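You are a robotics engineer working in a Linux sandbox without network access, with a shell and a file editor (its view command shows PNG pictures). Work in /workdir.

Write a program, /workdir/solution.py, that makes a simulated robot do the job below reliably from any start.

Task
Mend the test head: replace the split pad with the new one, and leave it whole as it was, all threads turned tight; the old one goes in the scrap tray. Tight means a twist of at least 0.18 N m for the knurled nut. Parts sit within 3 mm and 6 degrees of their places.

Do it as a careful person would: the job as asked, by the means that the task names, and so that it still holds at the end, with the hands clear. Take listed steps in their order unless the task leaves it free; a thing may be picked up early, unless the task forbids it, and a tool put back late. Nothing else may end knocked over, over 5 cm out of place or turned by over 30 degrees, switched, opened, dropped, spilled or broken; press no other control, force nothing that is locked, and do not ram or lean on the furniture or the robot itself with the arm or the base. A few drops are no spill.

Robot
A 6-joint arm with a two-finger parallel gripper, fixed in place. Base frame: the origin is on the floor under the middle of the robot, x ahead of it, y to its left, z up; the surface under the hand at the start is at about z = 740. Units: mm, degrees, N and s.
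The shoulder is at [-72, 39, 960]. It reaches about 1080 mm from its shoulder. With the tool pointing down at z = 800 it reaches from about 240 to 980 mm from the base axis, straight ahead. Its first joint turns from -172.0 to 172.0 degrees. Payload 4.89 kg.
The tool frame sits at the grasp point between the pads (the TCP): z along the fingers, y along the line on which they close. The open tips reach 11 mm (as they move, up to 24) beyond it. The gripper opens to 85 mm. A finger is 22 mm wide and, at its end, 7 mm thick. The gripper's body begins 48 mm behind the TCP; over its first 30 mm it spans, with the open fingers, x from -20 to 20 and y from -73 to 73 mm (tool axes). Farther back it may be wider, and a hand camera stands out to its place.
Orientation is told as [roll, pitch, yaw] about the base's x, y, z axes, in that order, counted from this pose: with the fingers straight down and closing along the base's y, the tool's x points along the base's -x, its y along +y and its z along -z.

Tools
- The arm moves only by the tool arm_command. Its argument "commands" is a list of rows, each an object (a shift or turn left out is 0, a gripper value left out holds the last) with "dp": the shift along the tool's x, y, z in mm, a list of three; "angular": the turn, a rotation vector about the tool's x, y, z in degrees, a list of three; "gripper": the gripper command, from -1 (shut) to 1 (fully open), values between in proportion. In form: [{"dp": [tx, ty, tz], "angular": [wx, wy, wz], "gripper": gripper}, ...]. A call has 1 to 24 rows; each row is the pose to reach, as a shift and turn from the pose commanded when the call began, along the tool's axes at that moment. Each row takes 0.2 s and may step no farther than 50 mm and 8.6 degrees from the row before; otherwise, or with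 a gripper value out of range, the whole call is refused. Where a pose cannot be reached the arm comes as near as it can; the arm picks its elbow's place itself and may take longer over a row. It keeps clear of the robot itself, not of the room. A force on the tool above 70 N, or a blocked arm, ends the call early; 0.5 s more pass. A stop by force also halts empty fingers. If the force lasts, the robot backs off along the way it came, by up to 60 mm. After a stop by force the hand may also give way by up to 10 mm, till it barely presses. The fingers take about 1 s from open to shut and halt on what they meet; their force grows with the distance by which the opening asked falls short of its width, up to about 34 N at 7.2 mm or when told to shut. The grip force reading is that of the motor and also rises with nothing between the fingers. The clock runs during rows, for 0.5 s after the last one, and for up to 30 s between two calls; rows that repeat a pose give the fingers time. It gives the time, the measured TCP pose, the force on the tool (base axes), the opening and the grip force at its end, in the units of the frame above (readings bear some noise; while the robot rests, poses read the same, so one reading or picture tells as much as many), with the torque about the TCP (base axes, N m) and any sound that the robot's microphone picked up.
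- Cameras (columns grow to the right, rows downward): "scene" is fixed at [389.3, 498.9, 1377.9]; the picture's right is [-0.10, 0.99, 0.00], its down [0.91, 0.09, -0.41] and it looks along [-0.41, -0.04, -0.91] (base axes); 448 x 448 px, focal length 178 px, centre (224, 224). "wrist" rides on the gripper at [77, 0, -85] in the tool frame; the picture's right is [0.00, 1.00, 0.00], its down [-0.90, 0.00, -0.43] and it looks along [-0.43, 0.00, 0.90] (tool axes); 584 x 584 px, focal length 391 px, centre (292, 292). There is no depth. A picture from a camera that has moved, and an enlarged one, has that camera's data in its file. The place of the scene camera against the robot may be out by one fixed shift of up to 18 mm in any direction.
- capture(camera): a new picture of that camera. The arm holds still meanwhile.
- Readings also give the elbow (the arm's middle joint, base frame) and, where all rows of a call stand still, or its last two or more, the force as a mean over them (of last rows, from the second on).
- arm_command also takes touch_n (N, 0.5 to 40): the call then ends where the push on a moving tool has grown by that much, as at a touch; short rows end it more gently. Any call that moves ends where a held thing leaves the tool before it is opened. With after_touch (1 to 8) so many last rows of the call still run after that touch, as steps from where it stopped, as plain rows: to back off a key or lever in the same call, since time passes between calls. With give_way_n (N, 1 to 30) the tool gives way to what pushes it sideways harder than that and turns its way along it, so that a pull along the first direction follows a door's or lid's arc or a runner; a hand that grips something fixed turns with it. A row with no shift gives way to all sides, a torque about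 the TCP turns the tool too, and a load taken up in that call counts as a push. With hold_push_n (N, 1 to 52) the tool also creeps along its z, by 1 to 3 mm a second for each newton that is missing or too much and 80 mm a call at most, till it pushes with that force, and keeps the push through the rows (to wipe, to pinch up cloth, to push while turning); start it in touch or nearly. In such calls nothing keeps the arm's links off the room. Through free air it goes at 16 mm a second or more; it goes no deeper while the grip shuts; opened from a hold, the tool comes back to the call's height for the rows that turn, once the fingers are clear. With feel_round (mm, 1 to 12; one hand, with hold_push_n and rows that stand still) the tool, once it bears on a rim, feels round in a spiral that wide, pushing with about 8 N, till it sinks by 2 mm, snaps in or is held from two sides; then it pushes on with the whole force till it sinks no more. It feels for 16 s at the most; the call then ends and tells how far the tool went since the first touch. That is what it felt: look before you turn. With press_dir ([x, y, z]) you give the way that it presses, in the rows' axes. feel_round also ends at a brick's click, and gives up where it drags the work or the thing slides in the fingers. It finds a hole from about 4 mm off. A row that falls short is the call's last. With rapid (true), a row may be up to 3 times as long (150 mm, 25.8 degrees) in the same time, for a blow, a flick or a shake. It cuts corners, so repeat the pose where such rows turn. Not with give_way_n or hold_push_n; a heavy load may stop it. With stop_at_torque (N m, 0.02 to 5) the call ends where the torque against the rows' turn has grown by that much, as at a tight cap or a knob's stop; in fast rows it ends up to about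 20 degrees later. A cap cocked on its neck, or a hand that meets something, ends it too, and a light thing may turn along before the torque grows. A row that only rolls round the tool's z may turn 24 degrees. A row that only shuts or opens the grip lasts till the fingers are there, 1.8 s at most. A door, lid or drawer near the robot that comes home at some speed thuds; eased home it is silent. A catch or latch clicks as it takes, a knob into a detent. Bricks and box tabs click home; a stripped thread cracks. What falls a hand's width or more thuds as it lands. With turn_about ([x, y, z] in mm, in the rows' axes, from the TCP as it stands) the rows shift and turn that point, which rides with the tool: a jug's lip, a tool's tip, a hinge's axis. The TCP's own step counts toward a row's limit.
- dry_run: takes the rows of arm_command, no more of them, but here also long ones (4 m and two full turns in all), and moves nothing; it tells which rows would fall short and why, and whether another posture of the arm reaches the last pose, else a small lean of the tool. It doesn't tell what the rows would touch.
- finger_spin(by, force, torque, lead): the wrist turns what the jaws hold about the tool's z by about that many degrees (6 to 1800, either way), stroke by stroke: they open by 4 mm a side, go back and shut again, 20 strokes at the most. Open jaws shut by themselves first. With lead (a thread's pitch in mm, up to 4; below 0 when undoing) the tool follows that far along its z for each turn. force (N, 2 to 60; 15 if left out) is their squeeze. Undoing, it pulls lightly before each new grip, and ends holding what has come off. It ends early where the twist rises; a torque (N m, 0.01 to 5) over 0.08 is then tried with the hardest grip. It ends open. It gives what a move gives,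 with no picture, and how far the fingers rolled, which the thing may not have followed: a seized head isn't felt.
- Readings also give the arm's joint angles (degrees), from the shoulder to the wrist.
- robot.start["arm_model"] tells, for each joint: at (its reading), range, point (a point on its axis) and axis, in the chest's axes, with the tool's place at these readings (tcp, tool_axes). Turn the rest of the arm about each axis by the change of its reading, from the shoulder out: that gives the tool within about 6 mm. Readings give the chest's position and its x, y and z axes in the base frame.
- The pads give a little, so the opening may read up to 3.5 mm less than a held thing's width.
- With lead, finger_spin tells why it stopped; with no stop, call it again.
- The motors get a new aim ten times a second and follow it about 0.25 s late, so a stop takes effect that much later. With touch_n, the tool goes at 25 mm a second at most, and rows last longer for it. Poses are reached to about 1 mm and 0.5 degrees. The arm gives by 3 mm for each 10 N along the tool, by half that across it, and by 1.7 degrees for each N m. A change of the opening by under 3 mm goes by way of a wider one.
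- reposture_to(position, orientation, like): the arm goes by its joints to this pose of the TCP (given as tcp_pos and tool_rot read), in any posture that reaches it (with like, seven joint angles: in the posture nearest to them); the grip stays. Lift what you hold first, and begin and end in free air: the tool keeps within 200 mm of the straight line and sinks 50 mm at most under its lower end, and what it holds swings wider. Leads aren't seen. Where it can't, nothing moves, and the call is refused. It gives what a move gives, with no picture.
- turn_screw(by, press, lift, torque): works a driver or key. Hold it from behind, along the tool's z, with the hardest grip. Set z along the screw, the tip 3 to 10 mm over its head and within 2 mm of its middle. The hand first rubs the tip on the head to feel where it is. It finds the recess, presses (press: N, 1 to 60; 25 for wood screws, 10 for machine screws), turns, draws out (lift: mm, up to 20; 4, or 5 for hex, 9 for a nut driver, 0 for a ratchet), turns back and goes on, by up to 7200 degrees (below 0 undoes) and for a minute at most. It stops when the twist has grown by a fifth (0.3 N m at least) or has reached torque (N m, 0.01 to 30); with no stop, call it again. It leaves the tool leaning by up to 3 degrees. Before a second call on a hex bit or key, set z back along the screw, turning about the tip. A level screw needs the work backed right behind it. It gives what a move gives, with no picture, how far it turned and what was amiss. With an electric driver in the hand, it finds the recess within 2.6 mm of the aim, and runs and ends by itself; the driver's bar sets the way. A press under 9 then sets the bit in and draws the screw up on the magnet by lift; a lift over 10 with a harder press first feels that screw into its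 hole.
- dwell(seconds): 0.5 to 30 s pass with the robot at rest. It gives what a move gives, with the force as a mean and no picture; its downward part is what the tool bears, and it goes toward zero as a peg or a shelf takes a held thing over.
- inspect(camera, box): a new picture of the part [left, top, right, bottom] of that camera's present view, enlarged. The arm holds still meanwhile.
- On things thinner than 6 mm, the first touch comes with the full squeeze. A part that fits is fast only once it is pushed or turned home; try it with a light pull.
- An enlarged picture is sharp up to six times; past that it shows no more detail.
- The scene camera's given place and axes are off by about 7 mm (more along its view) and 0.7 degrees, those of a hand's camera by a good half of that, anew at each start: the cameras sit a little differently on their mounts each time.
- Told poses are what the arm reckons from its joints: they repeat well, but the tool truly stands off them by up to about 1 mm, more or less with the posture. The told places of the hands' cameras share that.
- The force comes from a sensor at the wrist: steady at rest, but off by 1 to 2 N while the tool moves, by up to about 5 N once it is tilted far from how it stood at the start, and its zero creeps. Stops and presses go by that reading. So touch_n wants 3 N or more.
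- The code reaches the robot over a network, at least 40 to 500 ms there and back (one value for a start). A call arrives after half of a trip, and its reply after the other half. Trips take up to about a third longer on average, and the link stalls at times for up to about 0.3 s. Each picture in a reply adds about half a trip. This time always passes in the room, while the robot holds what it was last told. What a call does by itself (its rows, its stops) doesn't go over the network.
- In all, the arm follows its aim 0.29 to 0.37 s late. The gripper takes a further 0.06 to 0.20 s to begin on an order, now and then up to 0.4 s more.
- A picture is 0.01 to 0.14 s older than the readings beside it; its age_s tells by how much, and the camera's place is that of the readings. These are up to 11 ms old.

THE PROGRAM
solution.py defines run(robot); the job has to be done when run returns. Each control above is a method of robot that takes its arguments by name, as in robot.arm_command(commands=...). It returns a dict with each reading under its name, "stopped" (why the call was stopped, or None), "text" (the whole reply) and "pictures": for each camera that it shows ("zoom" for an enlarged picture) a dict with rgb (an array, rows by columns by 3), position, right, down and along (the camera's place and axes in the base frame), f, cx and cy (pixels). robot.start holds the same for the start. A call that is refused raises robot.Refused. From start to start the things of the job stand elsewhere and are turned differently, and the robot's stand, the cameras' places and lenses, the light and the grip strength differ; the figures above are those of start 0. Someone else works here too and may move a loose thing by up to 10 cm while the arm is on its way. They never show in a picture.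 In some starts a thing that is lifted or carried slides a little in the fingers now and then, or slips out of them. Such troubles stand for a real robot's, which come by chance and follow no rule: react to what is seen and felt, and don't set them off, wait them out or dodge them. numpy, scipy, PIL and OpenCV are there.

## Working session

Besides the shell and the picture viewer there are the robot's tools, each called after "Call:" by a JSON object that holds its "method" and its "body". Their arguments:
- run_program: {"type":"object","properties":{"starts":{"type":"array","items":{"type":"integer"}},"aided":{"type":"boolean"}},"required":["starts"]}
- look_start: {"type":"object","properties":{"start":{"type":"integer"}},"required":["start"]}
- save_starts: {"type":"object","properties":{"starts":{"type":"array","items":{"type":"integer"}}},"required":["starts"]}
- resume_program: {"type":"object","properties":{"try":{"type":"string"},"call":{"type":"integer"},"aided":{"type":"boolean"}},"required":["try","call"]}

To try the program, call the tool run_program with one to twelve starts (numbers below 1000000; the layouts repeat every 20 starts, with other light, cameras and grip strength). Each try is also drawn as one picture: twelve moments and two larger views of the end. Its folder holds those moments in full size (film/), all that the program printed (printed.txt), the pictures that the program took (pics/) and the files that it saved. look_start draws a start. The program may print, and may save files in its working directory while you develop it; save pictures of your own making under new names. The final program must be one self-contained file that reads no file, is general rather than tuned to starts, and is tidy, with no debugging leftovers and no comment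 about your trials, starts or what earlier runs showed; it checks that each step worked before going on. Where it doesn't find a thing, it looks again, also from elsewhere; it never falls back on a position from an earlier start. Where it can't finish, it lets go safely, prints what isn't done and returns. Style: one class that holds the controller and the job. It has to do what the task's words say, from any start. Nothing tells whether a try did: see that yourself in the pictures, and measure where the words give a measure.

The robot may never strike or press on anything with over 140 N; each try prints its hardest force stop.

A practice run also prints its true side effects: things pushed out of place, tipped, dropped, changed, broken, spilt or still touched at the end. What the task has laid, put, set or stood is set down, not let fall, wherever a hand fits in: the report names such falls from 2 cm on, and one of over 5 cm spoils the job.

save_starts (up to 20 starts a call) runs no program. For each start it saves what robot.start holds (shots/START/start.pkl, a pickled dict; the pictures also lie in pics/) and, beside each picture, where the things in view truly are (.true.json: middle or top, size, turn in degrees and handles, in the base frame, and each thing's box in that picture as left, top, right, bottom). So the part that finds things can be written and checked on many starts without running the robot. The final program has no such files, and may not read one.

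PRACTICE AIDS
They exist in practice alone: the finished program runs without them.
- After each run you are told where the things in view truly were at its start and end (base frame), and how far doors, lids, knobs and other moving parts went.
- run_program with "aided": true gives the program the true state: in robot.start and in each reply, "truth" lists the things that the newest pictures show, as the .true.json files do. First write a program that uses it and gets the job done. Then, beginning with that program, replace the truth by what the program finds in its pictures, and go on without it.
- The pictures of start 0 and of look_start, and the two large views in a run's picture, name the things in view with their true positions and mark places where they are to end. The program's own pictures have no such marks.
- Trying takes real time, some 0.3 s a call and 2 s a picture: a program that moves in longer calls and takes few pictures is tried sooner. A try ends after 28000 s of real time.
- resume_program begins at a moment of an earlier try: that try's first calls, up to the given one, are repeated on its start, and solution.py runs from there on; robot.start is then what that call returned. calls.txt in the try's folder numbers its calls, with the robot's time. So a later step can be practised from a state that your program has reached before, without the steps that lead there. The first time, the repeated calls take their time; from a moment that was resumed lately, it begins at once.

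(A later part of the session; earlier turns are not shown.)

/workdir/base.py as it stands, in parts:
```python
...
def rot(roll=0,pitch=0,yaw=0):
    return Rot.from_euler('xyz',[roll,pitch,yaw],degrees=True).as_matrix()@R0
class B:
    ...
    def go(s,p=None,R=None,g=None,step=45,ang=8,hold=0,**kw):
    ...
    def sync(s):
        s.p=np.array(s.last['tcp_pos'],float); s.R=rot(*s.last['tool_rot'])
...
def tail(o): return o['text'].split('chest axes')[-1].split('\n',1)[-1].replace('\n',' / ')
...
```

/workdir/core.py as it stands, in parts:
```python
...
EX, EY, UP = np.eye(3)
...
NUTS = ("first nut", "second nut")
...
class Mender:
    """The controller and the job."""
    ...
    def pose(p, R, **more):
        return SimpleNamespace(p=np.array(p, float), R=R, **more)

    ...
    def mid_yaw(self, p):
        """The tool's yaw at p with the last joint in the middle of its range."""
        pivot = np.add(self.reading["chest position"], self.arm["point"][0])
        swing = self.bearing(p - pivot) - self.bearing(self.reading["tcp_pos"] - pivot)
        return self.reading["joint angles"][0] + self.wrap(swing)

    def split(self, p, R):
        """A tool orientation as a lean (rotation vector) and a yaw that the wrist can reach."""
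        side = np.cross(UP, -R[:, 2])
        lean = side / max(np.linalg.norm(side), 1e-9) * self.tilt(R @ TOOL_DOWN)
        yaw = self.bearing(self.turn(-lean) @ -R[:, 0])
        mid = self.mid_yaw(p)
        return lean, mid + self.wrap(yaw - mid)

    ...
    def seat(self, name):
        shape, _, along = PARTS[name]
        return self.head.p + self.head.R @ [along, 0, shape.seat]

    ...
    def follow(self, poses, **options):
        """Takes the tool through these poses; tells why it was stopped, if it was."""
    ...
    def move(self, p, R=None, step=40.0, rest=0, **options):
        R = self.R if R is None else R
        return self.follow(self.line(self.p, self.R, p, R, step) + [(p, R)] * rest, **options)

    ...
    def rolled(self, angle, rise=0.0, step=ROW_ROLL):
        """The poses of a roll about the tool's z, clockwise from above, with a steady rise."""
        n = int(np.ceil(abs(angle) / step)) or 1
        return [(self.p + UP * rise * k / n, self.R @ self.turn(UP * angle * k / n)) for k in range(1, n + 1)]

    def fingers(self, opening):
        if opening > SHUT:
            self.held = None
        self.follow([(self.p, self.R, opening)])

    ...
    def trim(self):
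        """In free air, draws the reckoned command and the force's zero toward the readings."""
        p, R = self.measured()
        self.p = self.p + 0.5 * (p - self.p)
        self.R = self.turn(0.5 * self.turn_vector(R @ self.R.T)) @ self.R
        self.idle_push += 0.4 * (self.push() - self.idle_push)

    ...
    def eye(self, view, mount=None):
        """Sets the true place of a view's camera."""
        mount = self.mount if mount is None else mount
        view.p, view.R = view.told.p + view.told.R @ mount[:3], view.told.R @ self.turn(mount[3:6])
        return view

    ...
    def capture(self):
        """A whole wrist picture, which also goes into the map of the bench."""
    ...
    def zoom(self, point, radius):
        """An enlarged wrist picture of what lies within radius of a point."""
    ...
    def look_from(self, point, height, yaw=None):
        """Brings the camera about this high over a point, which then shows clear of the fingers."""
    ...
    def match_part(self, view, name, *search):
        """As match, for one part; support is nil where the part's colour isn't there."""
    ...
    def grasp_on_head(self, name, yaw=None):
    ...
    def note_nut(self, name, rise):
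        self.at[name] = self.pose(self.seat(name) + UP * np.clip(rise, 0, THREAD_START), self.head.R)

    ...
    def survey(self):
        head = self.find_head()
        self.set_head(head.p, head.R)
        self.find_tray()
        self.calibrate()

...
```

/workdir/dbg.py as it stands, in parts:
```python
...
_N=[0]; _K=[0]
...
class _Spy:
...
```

View /workdir/runs/012_start0/film.png

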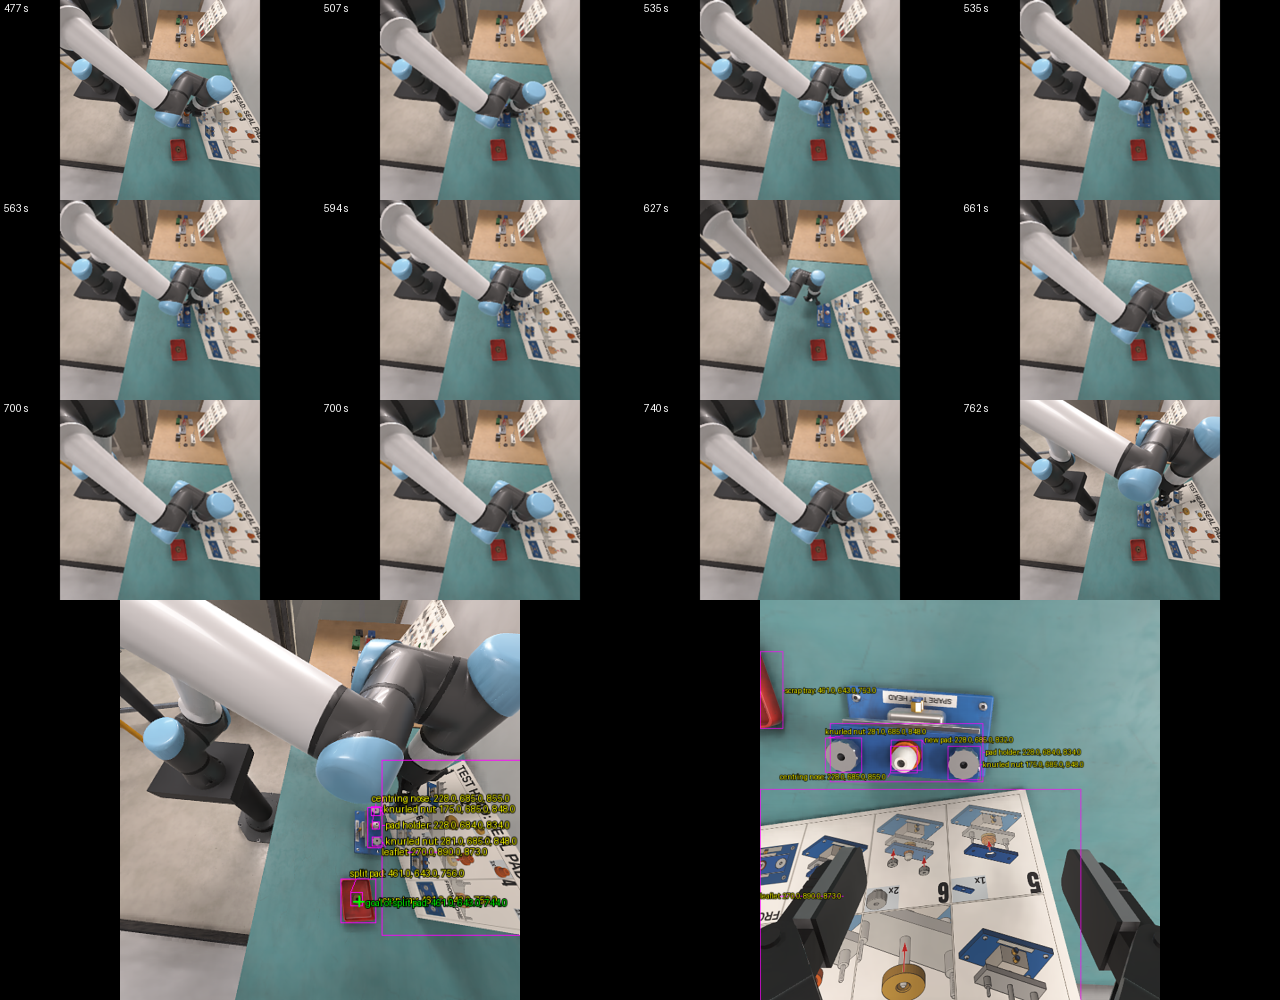

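```bash
cd /workdir && (cat core.py dbg.py; cat <<'EOF'
RESUME='/workdir/runs/012_start0/state_335.pkl'
def ny(m,x):
    o=m.robot.capture(camera='wrist')
    return [(t['yaw'],t['centre']) for t in o['truth'] if t['name'].startswith('knur') and abs(t['centre'][0]-x)<9]
def PRE(m):
    for name,x,lim in (('second nut',281,0.9),('first nut',175,0.3)):
        m.note_nut(name,0)
        m.grasp_on_head(name,m.mid_yaw(m.seat(name))+135)
        print(name,ny(m,x),m.reading['torque'],m.reading['opening'])
        for k in range(28):
            ps=m.rolled(9,step=4.5); m.follow(ps+ps[-1:])
            r=m.reading; print(k,r['tool_rot'][2],'T',r['torque'][2],'F',r['force'],r['opening'],r.get('heard'),ny(m,x) if k%3==2 else '')
            if r['torque'][2]>lim: break
        print('end',ny(m,x))
        m.fingers(40); print('open',ny(m,x),m.reading['torque'],m.reading['tool_rot'])
        m.fingers(0); print('shut',ny(m,x),m.reading['torque'],m.reading['tool_rot'],m.reading['opening'])
        if lim<0.5:
          for k in range(12):
            ps=m.rolled(-4,step=2); m.follow(ps+ps[-1:])
            r=m.reading; print('back',k,r['tool_rot'][2],'T',r['torque'][2],r['opening'],r.get('heard'),ny(m,x) if k%3==2 else '')
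        m.fingers(40); m.move(m.p+UP*30)
    _SKIP[0]=99
EOF
) > solution.py
```

```text
(no output)
```

Call:
{"method": "resume_program", "body": {"try": "runs/012_start0", "call": 335, "aided": true}}

```text
start 0: the program ran to its end; ended at 836 s after 89 calls; force stops 0; side effects: none; picture: runs/013_start0/film.png
truly, at the start (base frame, mm): backing ring middle [228.0, 685.0, 816.0], turned 0.0 degrees; new pad middle [355.0, 533.0, 752.0], turned -57.0 degrees; pad holder middle [228.0, 685.0, 834.0], turned 0.0 degrees; centring nose middle [228.0, 685.0, 855.0], turned 0.0 degrees; knurled nut middle [175.0, 685.0, 848.0], turned 0.0 degrees; knurled nut middle [281.0, 685.0, 848.0], turned 0.0 degrees; split pad middle [228.0, 685.0, 832.0], turned 0.0 degrees; scrap top [461.0, 643.0, 744.0], turned -172.0 degrees
truly, at the end (base frame, mm): new pad middle [228.0, 685.0, 832.0], turned -51.0 degrees; pad holder middle [228.0, 685.0, 834.0], turned -1.0 degrees; centring nose middle [228.0, 685.0, 855.0], turned 0.0 degrees; knurled nut middle [175.0, 685.0, 848.0], turned -174.0 degrees; knurled nut middle [281.0, 685.0, 848.0], turned -167.0 degrees; split pad middle [461.0, 643.0, 756.0], turned 0.0 degrees; scrap top [461.0, 643.0, 744.0], turned -172.0 degrees; leaflet middle [270.0, 890.0, 873.0], turned 13.0 degrees; scrap tray middle [461.0, 643.0, 753.0], turned -172.0 degrees
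9.0, [281.0, 685.0, 848.0])]
12 79.9 T 0.15 F [2.2, 0.7, -2.0] 27.3 None 
13 71.0 T 0.15 F [3.8, -0.2, -3.4] 27.3 None 
14 61.8 T 0.18 F [4.0, 0.2, -2.7] 27.3 None [(-166.0, [281.0, 685.0, 848.0])]
15 54.0 T 0.51 F [3.5, -0.7, -3.2] 27.3 None 
16 44.2 T 0.27 F [0.6, -0.1, -2.5] 28.1 None 
17 35.0 T 0.12 F [-0.6, -1.0, -3.6] 27.7 None [(-167.0, [281.0, 685.0, 848.0])]
18 26.4 T 0.4 F [3.0, -0.9, -3.0] 27.3 None 
19 17.2 T 0.35 F [0.9, 0.5, -3.8] 27.7 None 
20 8.0 T 0.17 F [-0.8, -0.7, -3.4] 27.7 None [(-167.0, [281.0, 685.0, 848.0])]
21 -0.8 T 0.23 F [2.0, -1.0, -2.3] 27.3 None 
22 -9.5 T 0.38 F [-0.3, -0.1, -3.7] 27.7 None 
23 -18.7 T 0.22 F [0.2, -0.6, -4.4] 28.1 None [(-167.0, [281.0, 685.0, 848.0])]
24 -28.0 T 0.13 F [2.0, -0.3, -4.0] 27.3 None 
25 -36.2 T 0.55 F [0.3, 0.1, -3.5] 27.3 None 
26 -45.9 T 0.3 F [-0.2, 0.5, -4.2] 28.1 None [(-167.0, [281.0, 685.0, 848.0])]
27 -55.2 T 0.12 F [-0.6, -0.6, -3.5] 27.7 None 
end [(-167.0, [281.0, 685.0, 848.0])]
open [(-167.0, [281.0, 685.0, 848.0])] [-0.01, -0.1, 0.0] [0.0, -0.2, -55.2]
shut [(-167.0, [281.0, 685.0, 848.0])] [0.06, -0.16, -0.03] [0.1, -0.2, -55.3] 27.7
first nut [(-162.0, [175.0, 685.0, 848.0])] [0.12, -0.09, 0.0] 27.7
0 -163.8 T 0.17 F [-0.2, 0.3, 0.8] 27.7 None 
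1 -172.7 T 0.18 F [0.1, 1.6, 0.6] 27.7 None 
2 178.5 T 0.19 F [1.0, 2.1, 0.0] 27.7 None [(171.0, [175.0, 685.0, 848.0])]
3 169.4 T 0.23 F [-0.5, 0.9, -0.3] 27.7 None 
4 160.6 T 0.24 F [-0.2, -1.1, 1.4] 27.7 None 
5 151.4 T 0.3 F [-0.3, -1.1, 0.6] 27.7 None [(144.0, [175.0, 685.0, 847.0])]
6 142.2 T 0.2 F [-0.9, -0.1, -0.4] 28.1 None 
7 133.0 T 0.04 F [2.2, -0.8, -0.9] 27.7 None 
8 124.8 T 0.32 F [0.4, 3.7, -1.5] 27.3 None [(141.0, [175.0, 685.0, 847.0])]
end [(141.0, [175.0, 685.0, 847.0])]
open [(141.0, [175.0, 685.0, 847.0])] [0.02, -0.08, -0.01] [0.0, 0.4, 124.0]
shut [(141.0, [175.0, 685.0, 847.0])] [-0.02, -0.32, 0.02] [0.0, 0.4, 124.0] 27.3
back 0 127.3 T -0.26 26.9 None 
back 1 131.4 T -0.24 26.9 None 
back 2 135.5 T -0.23 26.9 None [(150.0, [175.0, 685.0, 847.0])]
back 3 139.4 T -0.26 26.9 None 
back 4 143.5 T -0.26 27.3 None 
back 5 147.5 T -0.16 27.3 None [(162.0, [175.0, 685.0, 847.0])]
back 6 151.4 T -0.19 27.3 None 
back 7 155.5 T -0.17 27.3 None 
back 8 159.4 T -0.18 27.3 None [(174.0, [175.0, 685.0, 848.0])]
back 9 163.6 T -0.2 27.3 None 
back 10 167.6 T -0.19 27.3 None 
back 11 171.5 T -0.15 27.3 None [(-174.0, [175.0, 685.0, 848.0])]
The test head is mended and the split pad is in the scrap tray.
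[831 c422] == recover
```

```bash
cd /workdir && cut -c1-160 runs/013_start0/printed.txt
```

```text
second nut [(-37.0, [281.0, 685.0, 848.0])] [-0.07, -0.03, 0.0] 27.7
0 -172.2 T 0.05 F [0.8, 0.1, 1.0] 27.7 None 
1 179.0 T 0.07 F [0.6, 0.1, 0.0] 27.7 None 
2 170.0 T 0.09 F [-0.4, -0.2, -0.1] 27.7 None [(-63.0, [281.0, 685.0, 848.0])]
3 160.9 T 0.08 F [-0.1, 0.8, 0.4] 27.7 None 
4 151.7 T 0.07 F [-0.8, 0.4, 0.2] 27.7 None 
5 142.9 T 0.11 F [-0.3, -0.1, -0.1] 27.7 None [(-90.0, [281.0, 685.0, 848.0])]
6 133.8 T 0.11 F [0.2, 0.4, 0.4] 27.7 None 
7 125.0 T 0.14 F [0.2, 0.1, 0.1] 27.7 None 
8 116.0 T 0.08 F [0.2, -0.9, 0.1] 27.3 None [(-113.0, [281.0, 685.0, 848.0])]
9 106.7 T 0.05 F [0.6, -0.1, -1.1] 27.3 None 
10 98.1 T 0.1 F [3.7, 1.7, -3.2] 27.3 None 
11 88.9 T 0.14 F [2.6, 1.5, -3.4] 27.3 None [(-139.0, [281.0, 685.0, 848.0])]
12 79.9 T 0.15 F [2.2, 0.7, -2.0] 27.3 None 
13 71.0 T 0.15 F [3.8, -0.2, -3.4] 27.3 None 
14 61.8 T 0.18 F [4.0, 0.2, -2.7] 27.3 None [(-166.0, [281.0, 685.0, 848.0])]
15 54.0 T 0.51 F [3.5, -0.7, -3.2] 27.3 None 
16 44.2 T 0.27 F [0.6, -0.1, -2.5] 28.1 None 
17 35.0 T 0.12 F [-0.6, -1.0, -3.6] 27.7 None [(-167.0, [281.0, 685.0, 848.0])]
18 26.4 T 0.4 F [3.0, -0.9, -3.0] 27.3 None 
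19 17.2 T 0.35 F [0.9, 0.5, -3.8] 27.7 None 
20 8.0 T 0.17 F [-0.8, -0.7, -3.4] 27.7 None [(-167.0, [281.0, 685.0, 848.0])]
21 -0.8 T 0.23 F [2.0, -1.0, -2.3] 27.3 None 
22 -9.5 T 0.38 F [-0.3, -0.1, -3.7] 27.7 None 
23 -18.7 T 0.22 F [0.2, -0.6, -4.4] 28.1 None [(-167.0, [281.0, 685.0, 848.0])]
24 -28.0 T 0.13 F [2.0, -0.3, -4.0] 27.3 None 
25 -36.2 T 0.55 F [0.3, 0.1, -3.5] 27.3 None 
26 -45.9 T 0.3 F [-0.2, 0.5, -4.2] 28.1 None [(-167.0, [281.0, 685.0, 848.0])]
27 -55.2 T 0.12 F [-0.6, -0.6, -3.5] 27.7 None 
end [(-167.0, [281.0, 685.0, 848.0])]
open [(-167.0, [281.0, 685.0, 848.0])] [-0.01, -0.1, 0.0] [0.0, -0.2, -55.2]
shut [(-167.0, [281.0, 685.0, 848.0])] [0.06, -0.16, -0.03] [0.1, -0.2, -55.3] 27.7
first nut [(-162.0, [175.0, 685.0, 848.0])] [0.12, -0.09, 0.0] 27.7
0 -163.8 T 0.17 F [-0.2, 0.3, 0.8] 27.7 None 
1 -172.7 T 0.18 F [0.1, 1.6, 0.6] 27.7 None 
2 178.5 T 0.19 F [1.0, 2.1, 0.0] 27.7 None [(171.0, [175.0, 685.0, 848.0])]
3 169.4 T 0.23 F [-0.5, 0.9, -0.3] 27.7 None 
4 160.6 T 0.24 F [-0.2, -1.1, 1.4] 27.7 None 
5 151.4 T 0.3 F [-0.3, -1.1, 0.6] 27.7 None [(144.0, [175.0, 685.0, 847.0])]
6 142.2 T 0.2 F [-0.9, -0.1, -0.4] 28.1 None 
7 133.0 T 0.04 F [2.2, -0.8, -0.9] 27.7 None 
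8 124.8 T 0.32 F [0.4, 3.7, -1.5] 27.3 None [(141.0, [175.0, 685.0, 847.0])]
end [(141.0, [175.0, 685.0, 847.0])]
open [(141.0, [175.0, 685.0, 847.0])] [0.02, -0.08, -0.01] [0.0, 0.4, 124.0]
shut [(141.0, [175.0, 685.0, 847.0])] [-0.02, -0.32, 0.02] [0.0, 0.4, 124.0] 27.3
back 0 127.3 T -0.26 26.9 None 
back 1 131.4 T -0.24 26.9 None 
back 2 135.5 T -0.23 26.9 None [(150.0, [175.0, 685.0, 847.0])]
back 3 139.4 T -0.26 26.9 None 
back 4 143.5 T -0.26 27.3 None 
back 5 147.5 T -0.16 27.3 None [(162.0, [175.0, 685.0, 847.0])]
back 6 151.4 T -0.19 27.3 None 
back 7 155.5 T -0.17 27.3 None 
back 8 159.4 T -0.18 27.3 None [(174.0, [175.0, 685.0, 848.0])]
back 9 163.6 T -0.2 27.3 None 
back 10 167.6 T -0.19 27.3 None 
back 11 171.5 T -0.15 27.3 None [(-174.0, [175.0, 685.0, 848.0])]
The test head is mended and the split pad is in the scrap tray.
[831 c422] == recover
```

```bash
cd /workdir && cat > exp9.py <<'EOF'
def run(robot):
    b=B(robot)
    def ny(x):
        o=robot.capture(camera='wrist')
        return [(t['yaw'],t['centre'][2]) for t in o['truth'] if t['name'].startswith('knur') and abs(t['centre'][0]-x)<9]+[(t['centre'][2],t.get('tilt')) for t in o['truth'] if t['name'].startswith('pad h')]
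    def turn(a,n,x):
        out=[]
        for k in range(n):
            b.go(None,b.R@Rot.from_rotvec([0,0,a],degrees=True).as_matrix(),ang=abs(a)/2+.01,hold=1)
            out.append(f"{b.last['torque'][2]:.2f}"+(b.last.get('heard') or ''))
        print(a,b.last['tool_rot'][2],b.last['opening'],' '.join(out),ny(x))
    b.go([b.p[0],b.p[1],960]); b.go([227,685,960],rot(0,0,120)); b.go([174.8,684.8,900],rot(0,0,30),g=0)
    b.go([174.8,684.8,865.6],step=10); b.go(g=-1); print(ny(175))
    turn(-1.5,6,175); turn(-3,6,175); turn(-8,6,175); turn(-16,8,175)
    turn(16,8,175); turn(8,6,175); turn(3,6,175); turn(1.5,6,175); turn(1.5,6,175); turn(3,6,175)
    b.go(g=0); b.go([174.8,684.8,905]); b.go([280.6,684.8,905],rot(0,0,120)); b.go([280.6,684.8,865.6],step=10); b.go(g=-1); print(ny(281))
    turn(1.5,6,281); turn(3,6,281); turn(3,6,281)
    b.go(g=0); b.go(g=-1)
    turn(-1.5,6,281); turn(-3,6,281); turn(-8,6,281); turn(-16,8,281)
    b.go(g=0)
EOF
cat base.py exp9.py > solution.py
```

```text
(no output)
```

Call:
{"method": "run_program", "body": {"starts": [0], "aided": true}}

```text
start 0: the program ran to its end; ended at 192 s after 140 calls; force stops 0; side effects: none; picture: runs/014_start0/film.png
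truly, at the start (base frame, mm): backing ring middle [228.0, 685.0, 816.0], turned 0.0 degrees; new pad middle [355.0, 533.0, 752.0], turned -57.0 degrees; pad holder middle [228.0, 685.0, 834.0], turned 0.0 degrees; centring nose middle [228.0, 685.0, 855.0], turned 0.0 degrees; knurled nut middle [175.0, 685.0, 848.0], turned 0.0 degrees; knurled nut middle [281.0, 685.0, 848.0], turned 0.0 degrees; split pad middle [228.0, 685.0, 832.0], turned 0.0 degrees; scrap top [461.0, 643.0, 744.0], turned -172.0 degrees
truly, at the end (base frame, mm): backing ring middle [228.0, 685.0, 816.0], turned 0.0 degrees; new pad middle [355.0, 533.0, 752.0], turned -57.0 degrees; pad holder middle [228.0, 686.0, 834.0], turned 0.0 degrees; centring nose middle [228.0, 685.0, 855.0], turned 0.0 degrees; knurled nut middle [281.0, 685.0, 848.0], turned 119.0 degrees; split pad middle [228.0, 685.0, 832.0], turned 0.0 degrees; scrap top [461.0, 643.0, 744.0], turned -172.0 degrees; leaflet middle [270.0, 890.0, 873.0], turned 13.0 degrees; scrap tray middle [461.0, 643.0, 753.0], turned -172.0 degrees
[(0.0, 848.0), (834.0, 0)]
-1.5 38.8 28.1 -0.05 -0.04 -0.03 -0.04 -0.04 -0.05 [(9.0, 848.0), (834.0, 0)]
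-3 57.0 28.1 -0.04 -0.05 -0.03 -0.05 -0.04 -0.04 [(27.0, 848.0), (834.0, 0)]
-8 104.9 28.1 -0.03 -0.04 -0.04 -0.04 -0.03 -0.03 [(75.0, 848.0), (834.0, 0)]
-16 -127.3 28.1 -0.05 -0.04 -0.04 -0.01 -0.05 -0.03 -0.03 -0.03 [(-157.0, 848.0), (834.0, 0)]
16 105.2 28.1 0.03 0.02 0.04 0.03 0.04 0.01 0.05 0.04 [(75.0, 848.0), (834.0, 0)]
8 57.1 28.1 0.06 0.07 0.06 0.05 0.04 0.07 [(27.0, 848.0), (834.0, 0)]
3 39.2 28.1 0.08 0.07 0.09 0.08 0.08 0.10 [(10.0, 848.0), (834.0, 0)]
1.5 30.1 28.1 0.09 0.08 0.08 0.09 0.09 0.08 [(1.0, 848.0), (834.0, 0)]
1.5 21.3 28.1 0.07 0.07 0.07 0.07 0.08 0.09 [(-8.0, 848.0), (834.0, 0)]
3 3.2 28.1 0.08 0.09 0.13 0.09 0.10 0.10 [(-25.0, 848.0), (834.0, 0)]
[(0.0, 848.0), (834.0, 0)]
1.5 111.1 28.1 0.10 0.10 0.09 0.07 0.09 0.10 [(-8.0, 848.0), (834.0, 0)]
3 93.1 28.1 0.10 0.08 0.08 0.10 0.12 0.12 [(-26.0, 848.0), (834.0, 0)]
3 75.4 28.1 0.15 0.08 0.10 0.10 0.12 0.13 [(-43.0, 848.0), (834.0, 0)]
-1.5 83.9 28.1 -0.05 -0.07 -0.09 -0.09 -0.04 -0.09 [(-34.0, 848.0), (834.0, 0)]
-3 101.8 28.1 -0.10 -0.06 -0.06 -0.12 -0.07 -0.07 [(-16.0, 848.0), (834.0, 0)]
-8 149.6 28.1 -0.08 -0.06 -0.11 -0.06 -0.07 -0.05 [(31.0, 848.0), (834.0, 0)]
-16 -122.9 28.1 -0.06 -0.06 -0.05 -0.05 -0.03 -0.03 -0.03 -0.01 [(119.0, 848.0), (834.0, 0)]
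```

```bash
cd /workdir && cat > exp10.py <<'EOF'
def run(robot):
    b=B(robot)
    def ny(x):
        o=robot.capture(camera='wrist')
        return [(t['yaw'],t['centre'][2]) for t in o['truth'] if t['name'].startswith('knur') and abs(t['centre'][0]-x)<9]+[(t['centre'][2],t.get('tilt')) for t in o['truth'] if t['name'].startswith('pad h')]
    def turn(a,n,x):
        out=[]
        for k in range(n):
            b.go(None,b.R@Rot.from_rotvec([0,0,a],degrees=True).as_matrix(),ang=abs(a)/2+.01,hold=1)
            out.append(f"{b.last['torque'][2]:.2f}"+(b.last.get('heard') or ''))
        print(a,b.last['tool_rot'][2],b.last['opening'],' '.join(out),ny(x))
    def over(x,yaw):
        b.go(g=0); b.go([b.p[0],b.p[1],905]); b.go(None,rot(0,0,70)); b.go([x,684.8,905],rot(0,0,yaw)); b.go([x,684.8,865.6],step=10); b.go(g=-1); print('nut',x,ny(x))
    b.go([b.p[0],b.p[1],960]); b.go([227,685,960],rot(0,0,70))
    for x in (174.8,280.6):
        over(x,200)
        turn(12,5,x)
        for k in range(7): turn(3,5,x)
    for x in (174.8,280.6):
        over(x,-20)
        turn(-3,5,x); turn(-10,6,x); turn(-20,7,x)
    for x in (174.8,280.6):
        over(x,70)
        for tq in (0.2,0.3,0.4):
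            o=robot.finger_spin(by=360,lead=1,torque=tq,force=30); b.last=o; b.sync(); print(tq,o['time_s'],tail(o),ny(x))
    b.go(g=0)
EOF
cat base.py exp10.py > solution.py
```

```text
(no output)
```

Call:
{"method": "run_program", "body": {"starts": [0], "aided": true}}

```text
start 0: the program ran to its end; ended at 358 s after 195 calls; force stops 0; side effects: none; picture: runs/015_start0/film.png
truly, at the start (base frame, mm): backing ring middle [228.0, 685.0, 816.0], turned 0.0 degrees; new pad middle [355.0, 533.0, 752.0], turned -57.0 degrees; pad holder middle [228.0, 685.0, 834.0], turned 0.0 degrees; centring nose middle [228.0, 685.0, 855.0], turned 0.0 degrees; knurled nut middle [175.0, 685.0, 848.0], turned 0.0 degrees; knurled nut middle [281.0, 685.0, 848.0], turned 0.0 degrees; split pad middle [228.0, 685.0, 832.0], turned 0.0 degrees; scrap top [461.0, 643.0, 744.0], turned -172.0 degrees
truly, at the end (base frame, mm): backing ring middle [228.0, 685.0, 816.0], turned 0.0 degrees; new pad middle [355.0, 533.0, 752.0], turned -57.0 degrees; pad holder middle [228.0, 684.0, 834.0], turned 0.0 degrees; centring nose middle [228.0, 685.0, 855.0], turned 0.0 degrees; knurled nut middle [175.0, 685.0, 847.0], turned -125.0 degrees; knurled nut middle [281.0, 685.0, 848.0], turned -93.0 degrees; split pad middle [228.0, 684.0, 832.0], turned 0.0 degrees; scrap top [461.0, 643.0, 744.0], turned -172.0 degrees; leaflet middle [270.0, 890.0, 873.0], turned 13.0 degrees; scrap tray middle [461.0, 643.0, 753.0], turned -172.0 degrees
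, 0)]
3 125.2 27.3 0.11 0.10 0.10 0.11 0.13 [(-73.0, 848.0), (834.0, 0)]
3 110.1 27.3 0.12 0.12 0.12 0.15 0.19 [(-87.0, 848.0), (834.0, 0)]
3 95.4 27.3 0.19 0.14 0.18 0.16 0.17 [(-101.0, 847.0), (834.0, 0)]
3 80.4 26.9 0.19 0.16 0.18 0.20 0.28 [(-115.0, 847.0), (834.0, 0)]
3 65.5 27.3 0.16 0.25 0.32 0.24 0.31 [(-127.0, 847.0), (834.0, 0)]
3 50.8 27.7 0.41 0.43 0.47 0.44 0.32 [(-138.0, 847.0), (834.0, 0)]
3 35.4 27.7 0.25 0.21 0.27 0.24 0.22 [(-139.0, 847.0), (834.0, 0)]
nut 280.6 [(0.0, 848.0), (834.0, 0)]
12 140.4 27.3 0.14 0.14 0.16 0.20 0.23 [(-56.0, 848.0), (834.0, 0)]
3 125.5 26.9 0.23 0.27 0.29 0.28 0.30 [(-69.0, 848.0), (834.0, 0)]
3 110.5 27.3 0.32 0.27 0.31 0.29 0.29 [(-83.0, 848.0), (834.0, 0)]
3 95.6 27.3 0.35 0.29 0.42 0.31 0.34 [(-96.0, 848.0), (834.0, 0)]
3 80.5 28.1 0.28 0.37 0.27 0.32 0.16 [(-102.0, 848.0), (834.0, 0)]
3 65.2 27.3 0.23 0.21 0.13 -0.01 0.10 [(-102.0, 848.0), (834.0, 0)]
3 50.9 27.3 0.26 0.19 0.42 0.35 0.50 [(-110.0, 848.0), (834.0, 0)]
3 35.5 28.1 0.35 0.33 0.31 0.28 0.23 [(-114.0, 848.0), (834.0, 0)]
nut 174.8 [(-139.0, 847.0), (834.0, 0)]
-3 -5.4 27.3 -0.17 -0.15 -0.09 -0.03 -0.17 [(-138.0, 847.0), (834.0, 0)]
-10 54.7 27.3 -0.37 -0.18 -0.14 -0.31 -0.26 -0.23 [(-114.0, 847.0), (834.0, 0)]
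-20 -165.3 27.3 -0.20 -0.24 -0.20 -0.17 -0.14 -0.12 -0.10 [(26.0, 848.0), (834.0, 0)]
nut 280.6 [(-114.0, 847.0), (834.0, 0)]
-3 -5.3 27.3 -0.11 -0.07 -0.13 -0.05 -0.14 [(-107.0, 847.0), (834.0, 0)]
-10 54.6 27.3 -0.10 -0.13 -0.09 -0.07 -0.04 -0.07 [(-48.0, 848.0), (834.0, 0)]
-20 -165.2 27.3 -0.06 -0.07 -0.06 -0.05 -0.05 -0.03 -0.05 [(92.0, 848.0), (834.0, 0)]
nut 174.8 [(26.0, 848.0), (834.0, 0)]
0.2 270.8 fingers rolled: 102.0 / strokes: 3 / stopped: the twist at the wrist rose to the torque asked for [(-117.0, 847.0), (834.0, 0)]
0.3 284.1 fingers rolled: 0.0 / strokes: 2 / stopped: the twist at the wrist rose to the torque asked for [(-120.0, 847.0), (834.0, 0)]
0.4 298.0 fingers rolled: 0.0 / strokes: 2 / stopped: the twist at the wrist rose to the torque asked for [(-125.0, 847.0), (834.0, 0)]
nut 280.6 [(92.0, 848.0), (834.0, 0)]
0.2 327.9 fingers rolled: 106.0 / strokes: 3 / stopped: the twist at the wrist rose to the torque asked for [(-65.0, 848.0), (834.0, 0)]
0.3 341.5 fingers rolled: 0.0 / strokes: 2 / stopped: the twist at the wrist rose to the torque asked for [(-70.0, 848.0), (834.0, 0)]
0.4 356.3 fingers rolled: 16.0 / strokes: 2 / stopped: the twist at the wrist rose to the torque asked for [(-93.0, 848.0), (834.0, 0)]
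```

```bash
cd /workdir && head -18 runs/015_start0/printed.txt
```

```text
nut 174.8 [(0.0, 848.0), (834.0, 0)]
12 140.0 27.3 0.07 0.09 0.08 0.08 0.12 [(-59.0, 848.0), (834.0, 0)]
3 125.2 27.3 0.11 0.10 0.10 0.11 0.13 [(-73.0, 848.0), (834.0, 0)]
3 110.1 27.3 0.12 0.12 0.12 0.15 0.19 [(-87.0, 848.0), (834.0, 0)]
3 95.4 27.3 0.19 0.14 0.18 0.16 0.17 [(-101.0, 847.0), (834.0, 0)]
3 80.4 26.9 0.19 0.16 0.18 0.20 0.28 [(-115.0, 847.0), (834.0, 0)]
3 65.5 27.3 0.16 0.25 0.32 0.24 0.31 [(-127.0, 847.0), (834.0, 0)]
3 50.8 27.7 0.41 0.43 0.47 0.44 0.32 [(-138.0, 847.0), (834.0, 0)]
3 35.4 27.7 0.25 0.21 0.27 0.24 0.22 [(-139.0, 847.0), (834.0, 0)]
nut 280.6 [(0.0, 848.0), (834.0, 0)]
12 140.4 27.3 0.14 0.14 0.16 0.20 0.23 [(-56.0, 848.0), (834.0, 0)]
3 125.5 26.9 0.23 0.27 0.29 0.28 0.30 [(-69.0, 848.0), (834.0, 0)]
3 110.5 27.3 0.32 0.27 0.31 0.29 0.29 [(-83.0, 848.0), (834.0, 0)]
3 95.6 27.3 0.35 0.29 0.42 0.31 0.34 [(-96.0, 848.0), (834.0, 0)]
3 80.5 28.1 0.28 0.37 0.27 0.32 0.16 [(-102.0, 848.0), (834.0, 0)]
3 65.2 27.3 0.23 0.21 0.13 -0.01 0.10 [(-102.0, 848.0), (834.0, 0)]
3 50.9 27.3 0.26 0.19 0.42 0.35 0.50 [(-110.0, 848.0), (834.0, 0)]
3 35.5 28.1 0.35 0.33 0.31 0.28 0.23 [(-114.0, 848.0), (834.0, 0)]
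```

```bash
cd /workdir && (cat core.py dbg.py; cat <<'EOF'
def run(robot):
    m=Mender(_Spy(robot)); m.survey(); out=[]
    for name in NUTS:
        m.grasp_on_head(name,m.mid_yaw(m.seat(name))-135)
        print(name,m.seat(name),'cmd',m.p)
        for k in range(7):
            if k: ps=m.rolled(-45,0.125); m.follow(ps+ps[-1:]*2)
            v=m.zoom(m.seat(name)+UP*12,34)
            q=m.match_part(v,name,[m.pose(m.seat(name)+UP*0.125*k,np.eye(3))],3)
            q3=m.match_part(v,name,[m.pose(m.seat(name)+UP*0.125*k,np.eye(3))],3,(EX,EY,UP))
            s=m.first_view; Rt=v.told.R@s.told.R.T@s.tool.R; pt=v.told.p+v.told.R@s.told.R.T@(s.tool.p-s.told.p)
            r=m.reading; print(r['tcp_pos'],r['tool_rot'],'cam',pt,'F',r.get('mean force',r['force']),r['opening'],'seen',q.p[:2],f'{q.support:.2f}',q3.p)
        m.fingers(42); print('open',m.reading['tcp_pos'],m.reading['force']); m.move(m.p+UP*30)
EOF
) > solution.py
```

```text
(no output)
```

Call:
{"method": "run_program", "body": {"starts": [0,11], "aided": true}}

```text
start 0: the program ran to its end; ended at 87 s after 61 calls; force stops 0; side effects: none; picture: runs/016_start0/film.png
truly, at the start (base frame, mm): backing ring middle [228.0, 685.0, 816.0], turned 0.0 degrees; new pad middle [355.0, 533.0, 752.0], turned -57.0 degrees; pad holder middle [228.0, 685.0, 834.0], turned 0.0 degrees; centring nose middle [228.0, 685.0, 855.0], turned 0.0 degrees; knurled nut middle [175.0, 685.0, 848.0], turned 0.0 degrees; knurled nut middle [281.0, 685.0, 848.0], turned 0.0 degrees; split pad middle [228.0, 685.0, 832.0], turned 0.0 degrees; scrap top [461.0, 643.0, 744.0], turned -172.0 degrees
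truly, at the end (base frame, mm): new pad middle [355.0, 533.0, 752.0], turned -57.0 degrees; pad holder middle [228.0, 685.0, 834.0], turned 0.0 degrees; centring nose middle [228.0, 685.0, 855.0], turned 0.0 degrees; knurled nut middle [175.0, 685.0, 848.0], turned -89.0 degrees; knurled nut middle [281.0, 685.0, 848.0], turned -90.0 degrees; split pad middle [228.0, 685.0, 832.0], turned 0.0 degrees; scrap top [461.0, 643.0, 744.0], turned -172.0 degrees; leaflet middle [270.0, 890.0, 873.0], turned 13.0 degrees; scrap tray middle [461.0, 643.0, 753.0], turned -172.0 degrees
] yaw0.0 tilt0.0 s-1.00>
      c23 {'touch_n': 4.0} [174.8, 685.1, 880.4] [0.2, 0.0, -174.4] F[-1.0, -0.6, 0.3] Tz0.0 op0.0 in row 18: the force on the tool changed b
  [38 c25] adjust . 739.90 -> None [-2.14  0.26  4.66 -0.28 -0.01 -0.51] <[227.2  684.82 739.9 ] yaw0.0 tilt0.0 s-1.00>
first nut [174.2  684.81 838.9 ] cmd [174.2  684.81 865.57]
[174.9, 685.6, 865.4] [0.3, 0.3, -65.4] cam [174.12 684.86 865.59] F [1.12, 0.01, 0.71] 27.7 seen [173.92 685.23] 0.81 [174.16 684.76 838.28]
[174.4, 685.1, 865.5] [0.2, 0.2, -20.6] cam [174.24 685.09 865.63] F [1.01, -0.74, 0.76] 27.7 seen [173.85 685.17] 0.79 [174.34 685.   838.44]
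[174.3, 684.5, 865.7] [0.2, 0.2, 24.7] cam [174.2  685.17 865.75] F [-0.11, -4.42, 0.38] 27.7 seen [173.87 684.94] 0.81 [174.4  685.16 838.48]
[175.1, 683.9, 865.9] [0.1, 0.1, 69.8] cam [173.92 685.13 865.95] F [1.92, -5.16, 0.83] 27.7 seen [173.9  684.85] 0.79 [174.14 685.35 838.62]
[176.0, 684.0, 865.8] [0.0, 0.1, 114.5] cam [173.78 684.97 865.92] F [3.61, -5.8, 0.0] 27.7 seen [174.04 684.6 ] 0.78 [173.82 685.19 838.63]
[176.4, 684.4, 865.9] [-0.2, 0.2, 159.5] cam [173.8  684.72 865.88] F [5.44, -2.11, 0.28] 27.7 seen [174.4  684.64] 0.78 [173.83 684.89 838.78]
[176.5, 685.3, 865.9] [0.0, 0.2, -155.4] cam [174.   684.73 865.96] F [4.15, -1.62, 0.08] 27.7 seen [174.46 685.09] 0.80 [173.96 684.83 838.98]
open [176.6, 685.3, 865.9] [0.0, -0.7, -1.0]
second nut [280.2  684.83 838.9 ] cmd [280.2  684.83 865.57]
[281.2, 685.8, 865.7] [-0.1, 0.0, -74.0] cam [280.17 684.87 865.78] F [2.36, -0.21, 0.51] 27.3 seen [279.92 685.17] 0.78 [280.17 684.49 838.07]
[280.5, 685.4, 865.7] [-0.1, 0.0, -28.9] cam [280.17 685.01 866.07] F [1.08, -0.06, 0.09] 27.3 seen [279.92 685.  ] 0.79 [280.41 684.75 838.4 ]
[280.4, 684.3, 866.0] [-0.1, 0.1, 16.1] cam [280.05 685.1  866.02] F [-0.21, -1.54, 0.95] 27.3 seen [279.71 684.88] 0.78 [280.34 685.05 838.4 ]
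[281.3, 684.0, 866.3] [0.0, 0.2, 60.9] cam [280.23 685.06 866.24] F [0.74, -5.13, 0.76] 27.3 seen [280.14 684.72] 0.76 [280.46 685.24 838.56]
[281.8, 683.7, 866.2] [0.1, 0.3, 106.1] cam [279.77 685.01 866.41] F [3.3, -3.59, 0.21] 27.3 seen [279.97 684.73] 0.67 [279.83 685.29 838.69]
[282.4, 684.2, 866.4] [0.0, 0.3, 151.0] cam [279.69 684.94 866.4 ] F [5.47, -1.74, 0.01] 27.3 seen [280.17 684.8 ] 0.77 [279.74 685.05 838.94]
[282.6, 685.1, 866.6] [0.0, 0.3, -164.1] cam [279.95 684.91 866.51] F [4.59, -1.46, 0.69] 27.3 seen [280.39 685.16] 0.83 [280.04 685.04 839.21]
open [282.6, 685.0, 866.6] [-0.3, -0.4, 0.5]

start 11: the program ran to its end; ended at 85 s after 59 calls; force stops 0; side effects: none; picture: runs/016_start11/film.png
truly, at the start (base frame, mm): new pad middle [363.0, 869.0, 752.0], turned 79.0 degrees; pad holder middle [278.0, 685.0, 834.0], turned 0.0 degrees; centring nose middle [278.0, 685.0, 855.0], turned 0.0 degrees; knurled nut middle [225.0, 685.0, 848.0], turned 0.0 degrees; knurled nut middle [331.0, 685.0, 848.0], turned 0.0 degrees; scrap top [455.0, 628.0, 744.0], turned 97.0 degrees
truly, at the end (base frame, mm): new pad middle [363.0, 869.0, 752.0], turned 79.0 degrees; pad holder middle [278.0, 685.0, 834.0], turned 0.0 degrees; centring nose middle [278.0, 685.0, 855.0], turned 0.0 degrees; knurled nut middle [225.0, 685.0, 848.0], turned -88.0 degrees; knurled nut middle [331.0, 685.0, 848.0], turned -91.0 degrees; split pad middle [278.0, 685.0, 832.0], turned 0.0 degrees; scrap top [455.0, 628.0, 744.0], turned 97.0 degrees; scrap tray middle [455.0, 628.0, 753.0], turned 97.0 degrees; leaflet middle [359.0, 1039.0, 873.0], turned 5.0 degrees
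.1 tilt0.0 s-1.00>
      c21 {'touch_n': 4.0} [225.3, 684.7, 880.1] [0.1, 0.0, -178.1] F[0.0, 0.6, 0.6] Tz0.01 op0.0 in row 19: the force on the tool changed b
  [36 c23] adjust . 739.50 -> None [ 1.13  0.33  5.31 -0.05 -0.36 -0.91] <[278.58 684.59 739.5 ] yaw0.1 tilt0.0 s-1.00>
first nut [225.58 684.48 838.5 ] cmd [225.58 684.48 865.17]
[225.1, 684.4, 865.8] [0.0, -0.1, -69.7] cam [226.4  684.76 865.91] F [-1.41, -0.41, 0.74] 27.6 seen [225.78 684.49] 0.77 [226.02 683.75 837.54]
[225.8, 684.9, 865.9] [0.0, 0.1, -24.8] cam [225.92 685.09 866.23] F [0.33, 0.74, 0.74] 27.6 seen [225.74 684.42] 0.83 [226.26 684.2  837.94]
[225.7, 686.0, 866.3] [0.2, 0.0, 20.2] cam [225.32 685.45 866.22] F [1.08, 6.21, 0.15] 27.6 seen [225.59 684.86] 0.82 [226.14 685.1  838.04]
[224.8, 686.3, 866.4] [-0.1, -0.3, 65.3] cam [224.71 684.68 866.43] F [-0.92, 6.39, 0.88] 27.2 seen [225.59 684.79] 0.79 [225.85 685.4  838.08]
[224.3, 686.3, 866.5] [0.0, -0.3, 110.3] cam [224.68 683.87 866.48] F [-2.33, 5.62, 1.52] 27.2 seen [225.19 684.57] 0.80 [224.96 685.22 838.18]
[224.0, 685.7, 866.3] [-0.2, -0.2, 155.5] cam [225.21 683.45 866.42] F [-4.16, 3.58, 2.0] 27.2 seen [225.2  684.27] 0.78 [224.56 684.62 838.23]
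[224.1, 685.2, 866.4] [-0.3, -0.2, -159.8] cam [226.2  683.69 866.54] F [-3.58, 3.04, 1.91] 27.2 seen [225.57 684.3 ] 0.78 [225.02 684.15 838.54]
open [224.1, 685.2, 866.4] [0.1, 0.1, 0.1]
second nut [331.58 684.71 838.5 ] cmd [331.58 684.71 865.17]
[331.1, 683.9, 865.0] [0.0, 0.0, -78.0] cam [332.82 683.86 864.99] F [-0.92, -0.14, 0.44] 27.2 seen [332.04 684.39] 0.76 [332.15 683.58 837.49]
[332.3, 684.8, 865.1] [0.0, 0.0, -32.9] cam [332.88 684.93 865.33] F [0.69, 1.59, 0.07] 27.2 seen [332.05 684.65] 0.80 [332.5  684.36 838.01]
[332.5, 685.9, 865.2] [0.2, -0.1, 12.1] cam [332.32 685.4  865.27] F [2.55, 6.16, 0.38] 27.2 seen [331.82 684.67] 0.77 [332.47 684.81 837.98]
[331.4, 686.9, 865.3] [0.1, -0.3, 57.3] cam [331.19 685.65 865.33] F [0.91, 8.27, 0.17] 27.2 seen [331.46 684.8 ] 0.74 [331.9  685.49 837.91]
[330.4, 687.1, 865.3] [-0.1, -0.4, 102.1] cam [330.42 684.87 865.37] F [-1.44, 9.39, 0.13] 27.2 seen [331.26 684.5 ] 0.76 [331.12 685.17 838.18]
[329.2, 686.4, 865.5] [-0.1, -0.4, 147.1] cam [330.51 683.89 865.52] F [-4.42, 6.06, -0.02] 27.2 seen [331.33 684.21] 0.80 [330.88 684.54 838.46]
[329.2, 685.2, 865.6] [-0.3, -0.3, -167.8] cam [331.44 683.47 865.56] F [-5.2, 3.39, 0.84] 27.2 seen [331.8  684.32] 0.83 [331.33 684.27 838.66]
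open [329.2, 685.2, 865.6] [0.2, 0.5, -0.2]
```

```bash
cd /workdir && (cat core.py dbg.py; cat <<'EOF'
_L=[]
_dev=Mender.develop
def _d(self,pic):
    v=_dev(self,pic)
    if _N[0]:
        r0=self.reading; r1=self.robot.dwell(seconds=0.5)
        _L.append((self.p.copy(),r0['tcp_pos'],r0['tool_rot'],r1['tcp_pos'],r1['tool_rot'],v.told.p,v.told.R,r1['joint angles']))
    return v
Mender.develop=_d
def run(robot):
    m=Mender(_Spy(robot)); m.survey()
    for d in ((-200,-50),(0,-200),(200,-150),(200,0)):
        for sw in (-120,0,120):
            q=m.head.p+(*d,0); m.look_from(q,220,m.mid_yaw(q)+sw); m.zoom(q,30)
    pickle.dump(_L,open('L.pkl','wb'))
    name=NUTS[0]
    m.grasp_on_head(name,m.mid_yaw(m.seat(name))-135)
    for d in (1,2,3.5):
        m.move(m.p+EY*d,rest=2); r=m.reading; print('cmd',m.p,r['tcp_pos'],r['force'])
        m.fingers(42); r=m.reading; print('open',r['tcp_pos'],r['force'],r['text'].split('chest axes')[-1][55:])
        m.move(m.p+UP*30,rest=2); r=m.reading; print('up',m.p,r['tcp_pos'],r['force'])
        m.trim(); m.trim(); m.trim()
        m.grasp_on_head(name,m.mid_yaw(m.seat(name))-135)
    m.fingers(42)
EOF
) > solution.py
```

```text
(no output)
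```

Call:
{"method": "run_program", "body": {"starts": [0,15], "aided": true}}

```text
start 0: the program ran to its end; ended at 151 s after 94 calls; force stops 0; side effects: none; picture: runs/017_start0/film.png
truly, at the start (base frame, mm): backing ring middle [228.0, 685.0, 816.0], turned 0.0 degrees; new pad middle [355.0, 533.0, 752.0], turned -57.0 degrees; pad holder middle [228.0, 685.0, 834.0], turned 0.0 degrees; centring nose middle [228.0, 685.0, 855.0], turned 0.0 degrees; knurled nut middle [175.0, 685.0, 848.0], turned 0.0 degrees; knurled nut middle [281.0, 685.0, 848.0], turned 0.0 degrees; split pad middle [228.0, 685.0, 832.0], turned 0.0 degrees; scrap top [461.0, 643.0, 744.0], turned -172.0 degrees
truly, at the end (base frame, mm): backing ring middle [228.0, 685.0, 816.0], turned 0.0 degrees; new pad middle [355.0, 533.0, 752.0], turned -57.0 degrees; pad holder middle [228.0, 685.0, 834.0], turned 0.0 degrees; centring nose middle [228.0, 685.0, 855.0], turned 0.0 degrees; knurled nut middle [175.0, 685.0, 848.0], turned 0.0 degrees; knurled nut middle [281.0, 685.0, 848.0], turned 0.0 degrees; split pad middle [228.0, 685.0, 832.0], turned 0.0 degrees; scrap top [461.0, 643.0, 744.0], turned -172.0 degrees; leaflet middle [270.0, 890.0, 873.0], turned 13.0 degrees; scrap tray middle [461.0, 643.0, 753.0], turned -172.0 degrees
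[0 c0] == survey
  [3 c5] find_head -> <[225.67 680.94 743.24] yaw-0.5 tilt0.0 s0.71> 
  [13 c11] find_tray -> . <[450.25 642.86 743.24] yaw7.4 tilt0.0 s-1.00>[131.42  99.65]
  [41 c32] adjust . 743.15 -> None [-2.24  2.2   1.89 -0.13  0.   -0.57] <[227.2  684.85 743.15] yaw0.1 tilt0.0 s-1.00>
      c34 {'touch_n': 4.0} [174.6, 685.1, 880.3] [0.0, 0.0, -174.6] F[0.5, -0.1, 0.3] Tz0.0 op0.0 in row 18: the force on the tool changed b
  [52 c36] adjust . 739.80 -> None [-2.25  0.78  4.91 -0.13  0.01 -0.57] <[227.2  684.85 739.8 ] yaw0.1 tilt0.0 s-1.00>
cmd [174.2  685.77 865.47] [175.5, 685.1, 865.5] [2.2, -0.1, 0.1]
open [174.4, 685.9, 865.5] [-0.8, -0.6, -0.1] 
up [174.2  685.77 895.47] [174.5, 684.7, 895.5] [-0.1, -0.4, 0.2]
cmd [175.52 687.09 865.5 ] [175.3, 685.2, 865.3] [-1.1, -7.3, 1.9]
open [175.4, 685.2, 865.4] [0.6, 0.3, 0.6] 
up [175.52 687.09 895.5 ] [174.9, 687.3, 895.5] [-0.6, -0.1, 0.0]
cmd [175.33 688.64 865.3 ] [175.5, 685.3, 865.1] [0.0, -10.4, 1.9]
open [175.6, 685.3, 865.2] [0.2, -0.5, 0.4] 
up [175.33 688.64 895.3 ] [175.0, 688.0, 895.6] [-0.4, -0.5, -0.4]

start 15: the program ran to its end; ended at 139 s after 91 calls; force stops 0; side effects: none; picture: runs/017_start15/film.png
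truly, at the start (base frame, mm): new pad middle [445.0, 383.0, 752.0], turned 67.0 degrees; pad holder middle [278.0, 535.0, 834.0], turned 0.0 degrees; centring nose middle [278.0, 535.0, 855.0], turned 0.0 degrees; knurled nut middle [225.0, 535.0, 848.0], turned 0.0 degrees; knurled nut middle [331.0, 535.0, 848.0], turned 0.0 degrees; split pad middle [278.0, 535.0, 832.0], turned 0.0 degrees; scrap top [498.0, 595.0, 744.0], turned 0.0 degrees
truly, at the end (base frame, mm): backing ring middle [278.0, 535.0, 816.0], turned 0.0 degrees; new pad middle [445.0, 383.0, 752.0], turned 67.0 degrees; pad holder middle [278.0, 535.0, 834.0], turned 0.0 degrees; centring nose middle [278.0, 535.0, 855.0], turned 0.0 degrees; knurled nut middle [225.0, 535.0, 848.0], turned 0.0 degrees; knurled nut middle [331.0, 535.0, 848.0], turned 0.0 degrees; split pad middle [278.0, 535.0, 832.0], turned 0.0 degrees; scrap top [498.0, 595.0, 744.0], turned 0.0 degrees; scrap tray middle [498.0, 595.0, 753.0], turned 0.0 degrees; leaflet middle [402.0, 831.0, 873.0], turned -18.0 degrees
[0 c0] == survey
  [4 c5] find_head -> <[277.98 534.95 739.73] yaw-0.2 tilt0.0 s0.69> 
  [10 c8] find_tray -> . <[494.62 594.22 739.73] yaw-180.1 tilt0.0 s-1.00>[128.36 102.82]
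  [35 c29] adjust . 740.28 -> None [-2.56  2.46  1.01  0.33  0.19 -0.24] <[279.51 535.97 740.28] yaw0.1 tilt0.0 s-1.00>
      c31 {'touch_n': 4.0} [226.8, 536.0, 880.5] [-0.2, -0.1, 174.9] F[-0.6, -0.6, 1.2] Tz-0.01 op0.0 in row 17: the force on the tool changed b
  [45 c33] adjust . 739.90 -> None [-2.57  2.3   1.35  0.33  0.19 -0.24] <[279.51 535.97 739.9 ] yaw0.1 tilt0.0 s-1.00>
cmd [226.51 536.87 865.57] [224.7, 535.8, 865.1] [-4.3, -3.8, 0.8]
open [224.7, 535.8, 865.1] [-0.2, 0.0, -0.3] 
up [226.51 536.87 895.57] [226.4, 537.2, 895.2] [0.0, -0.4, -0.7]
cmd [224.63 537.77 865.1 ] [224.4, 536.1, 864.8] [0.1, -7.1, 1.2]
open [224.4, 536.1, 864.8] [-0.3, -0.1, 0.3] 
up [224.63 537.77 895.1 ] [224.2, 537.7, 894.5] [-0.1, -0.2, -0.7]
cmd [224.4  539.56 864.8 ] [224.6, 536.4, 864.8] [-2.2, -9.4, 1.6]
open [224.5, 536.4, 864.8] [-0.3, 0.2, -0.1] 
up [224.4  539.56 894.8 ] [225.0, 539.5, 895.2] [0.1, -0.4, -0.7]
```

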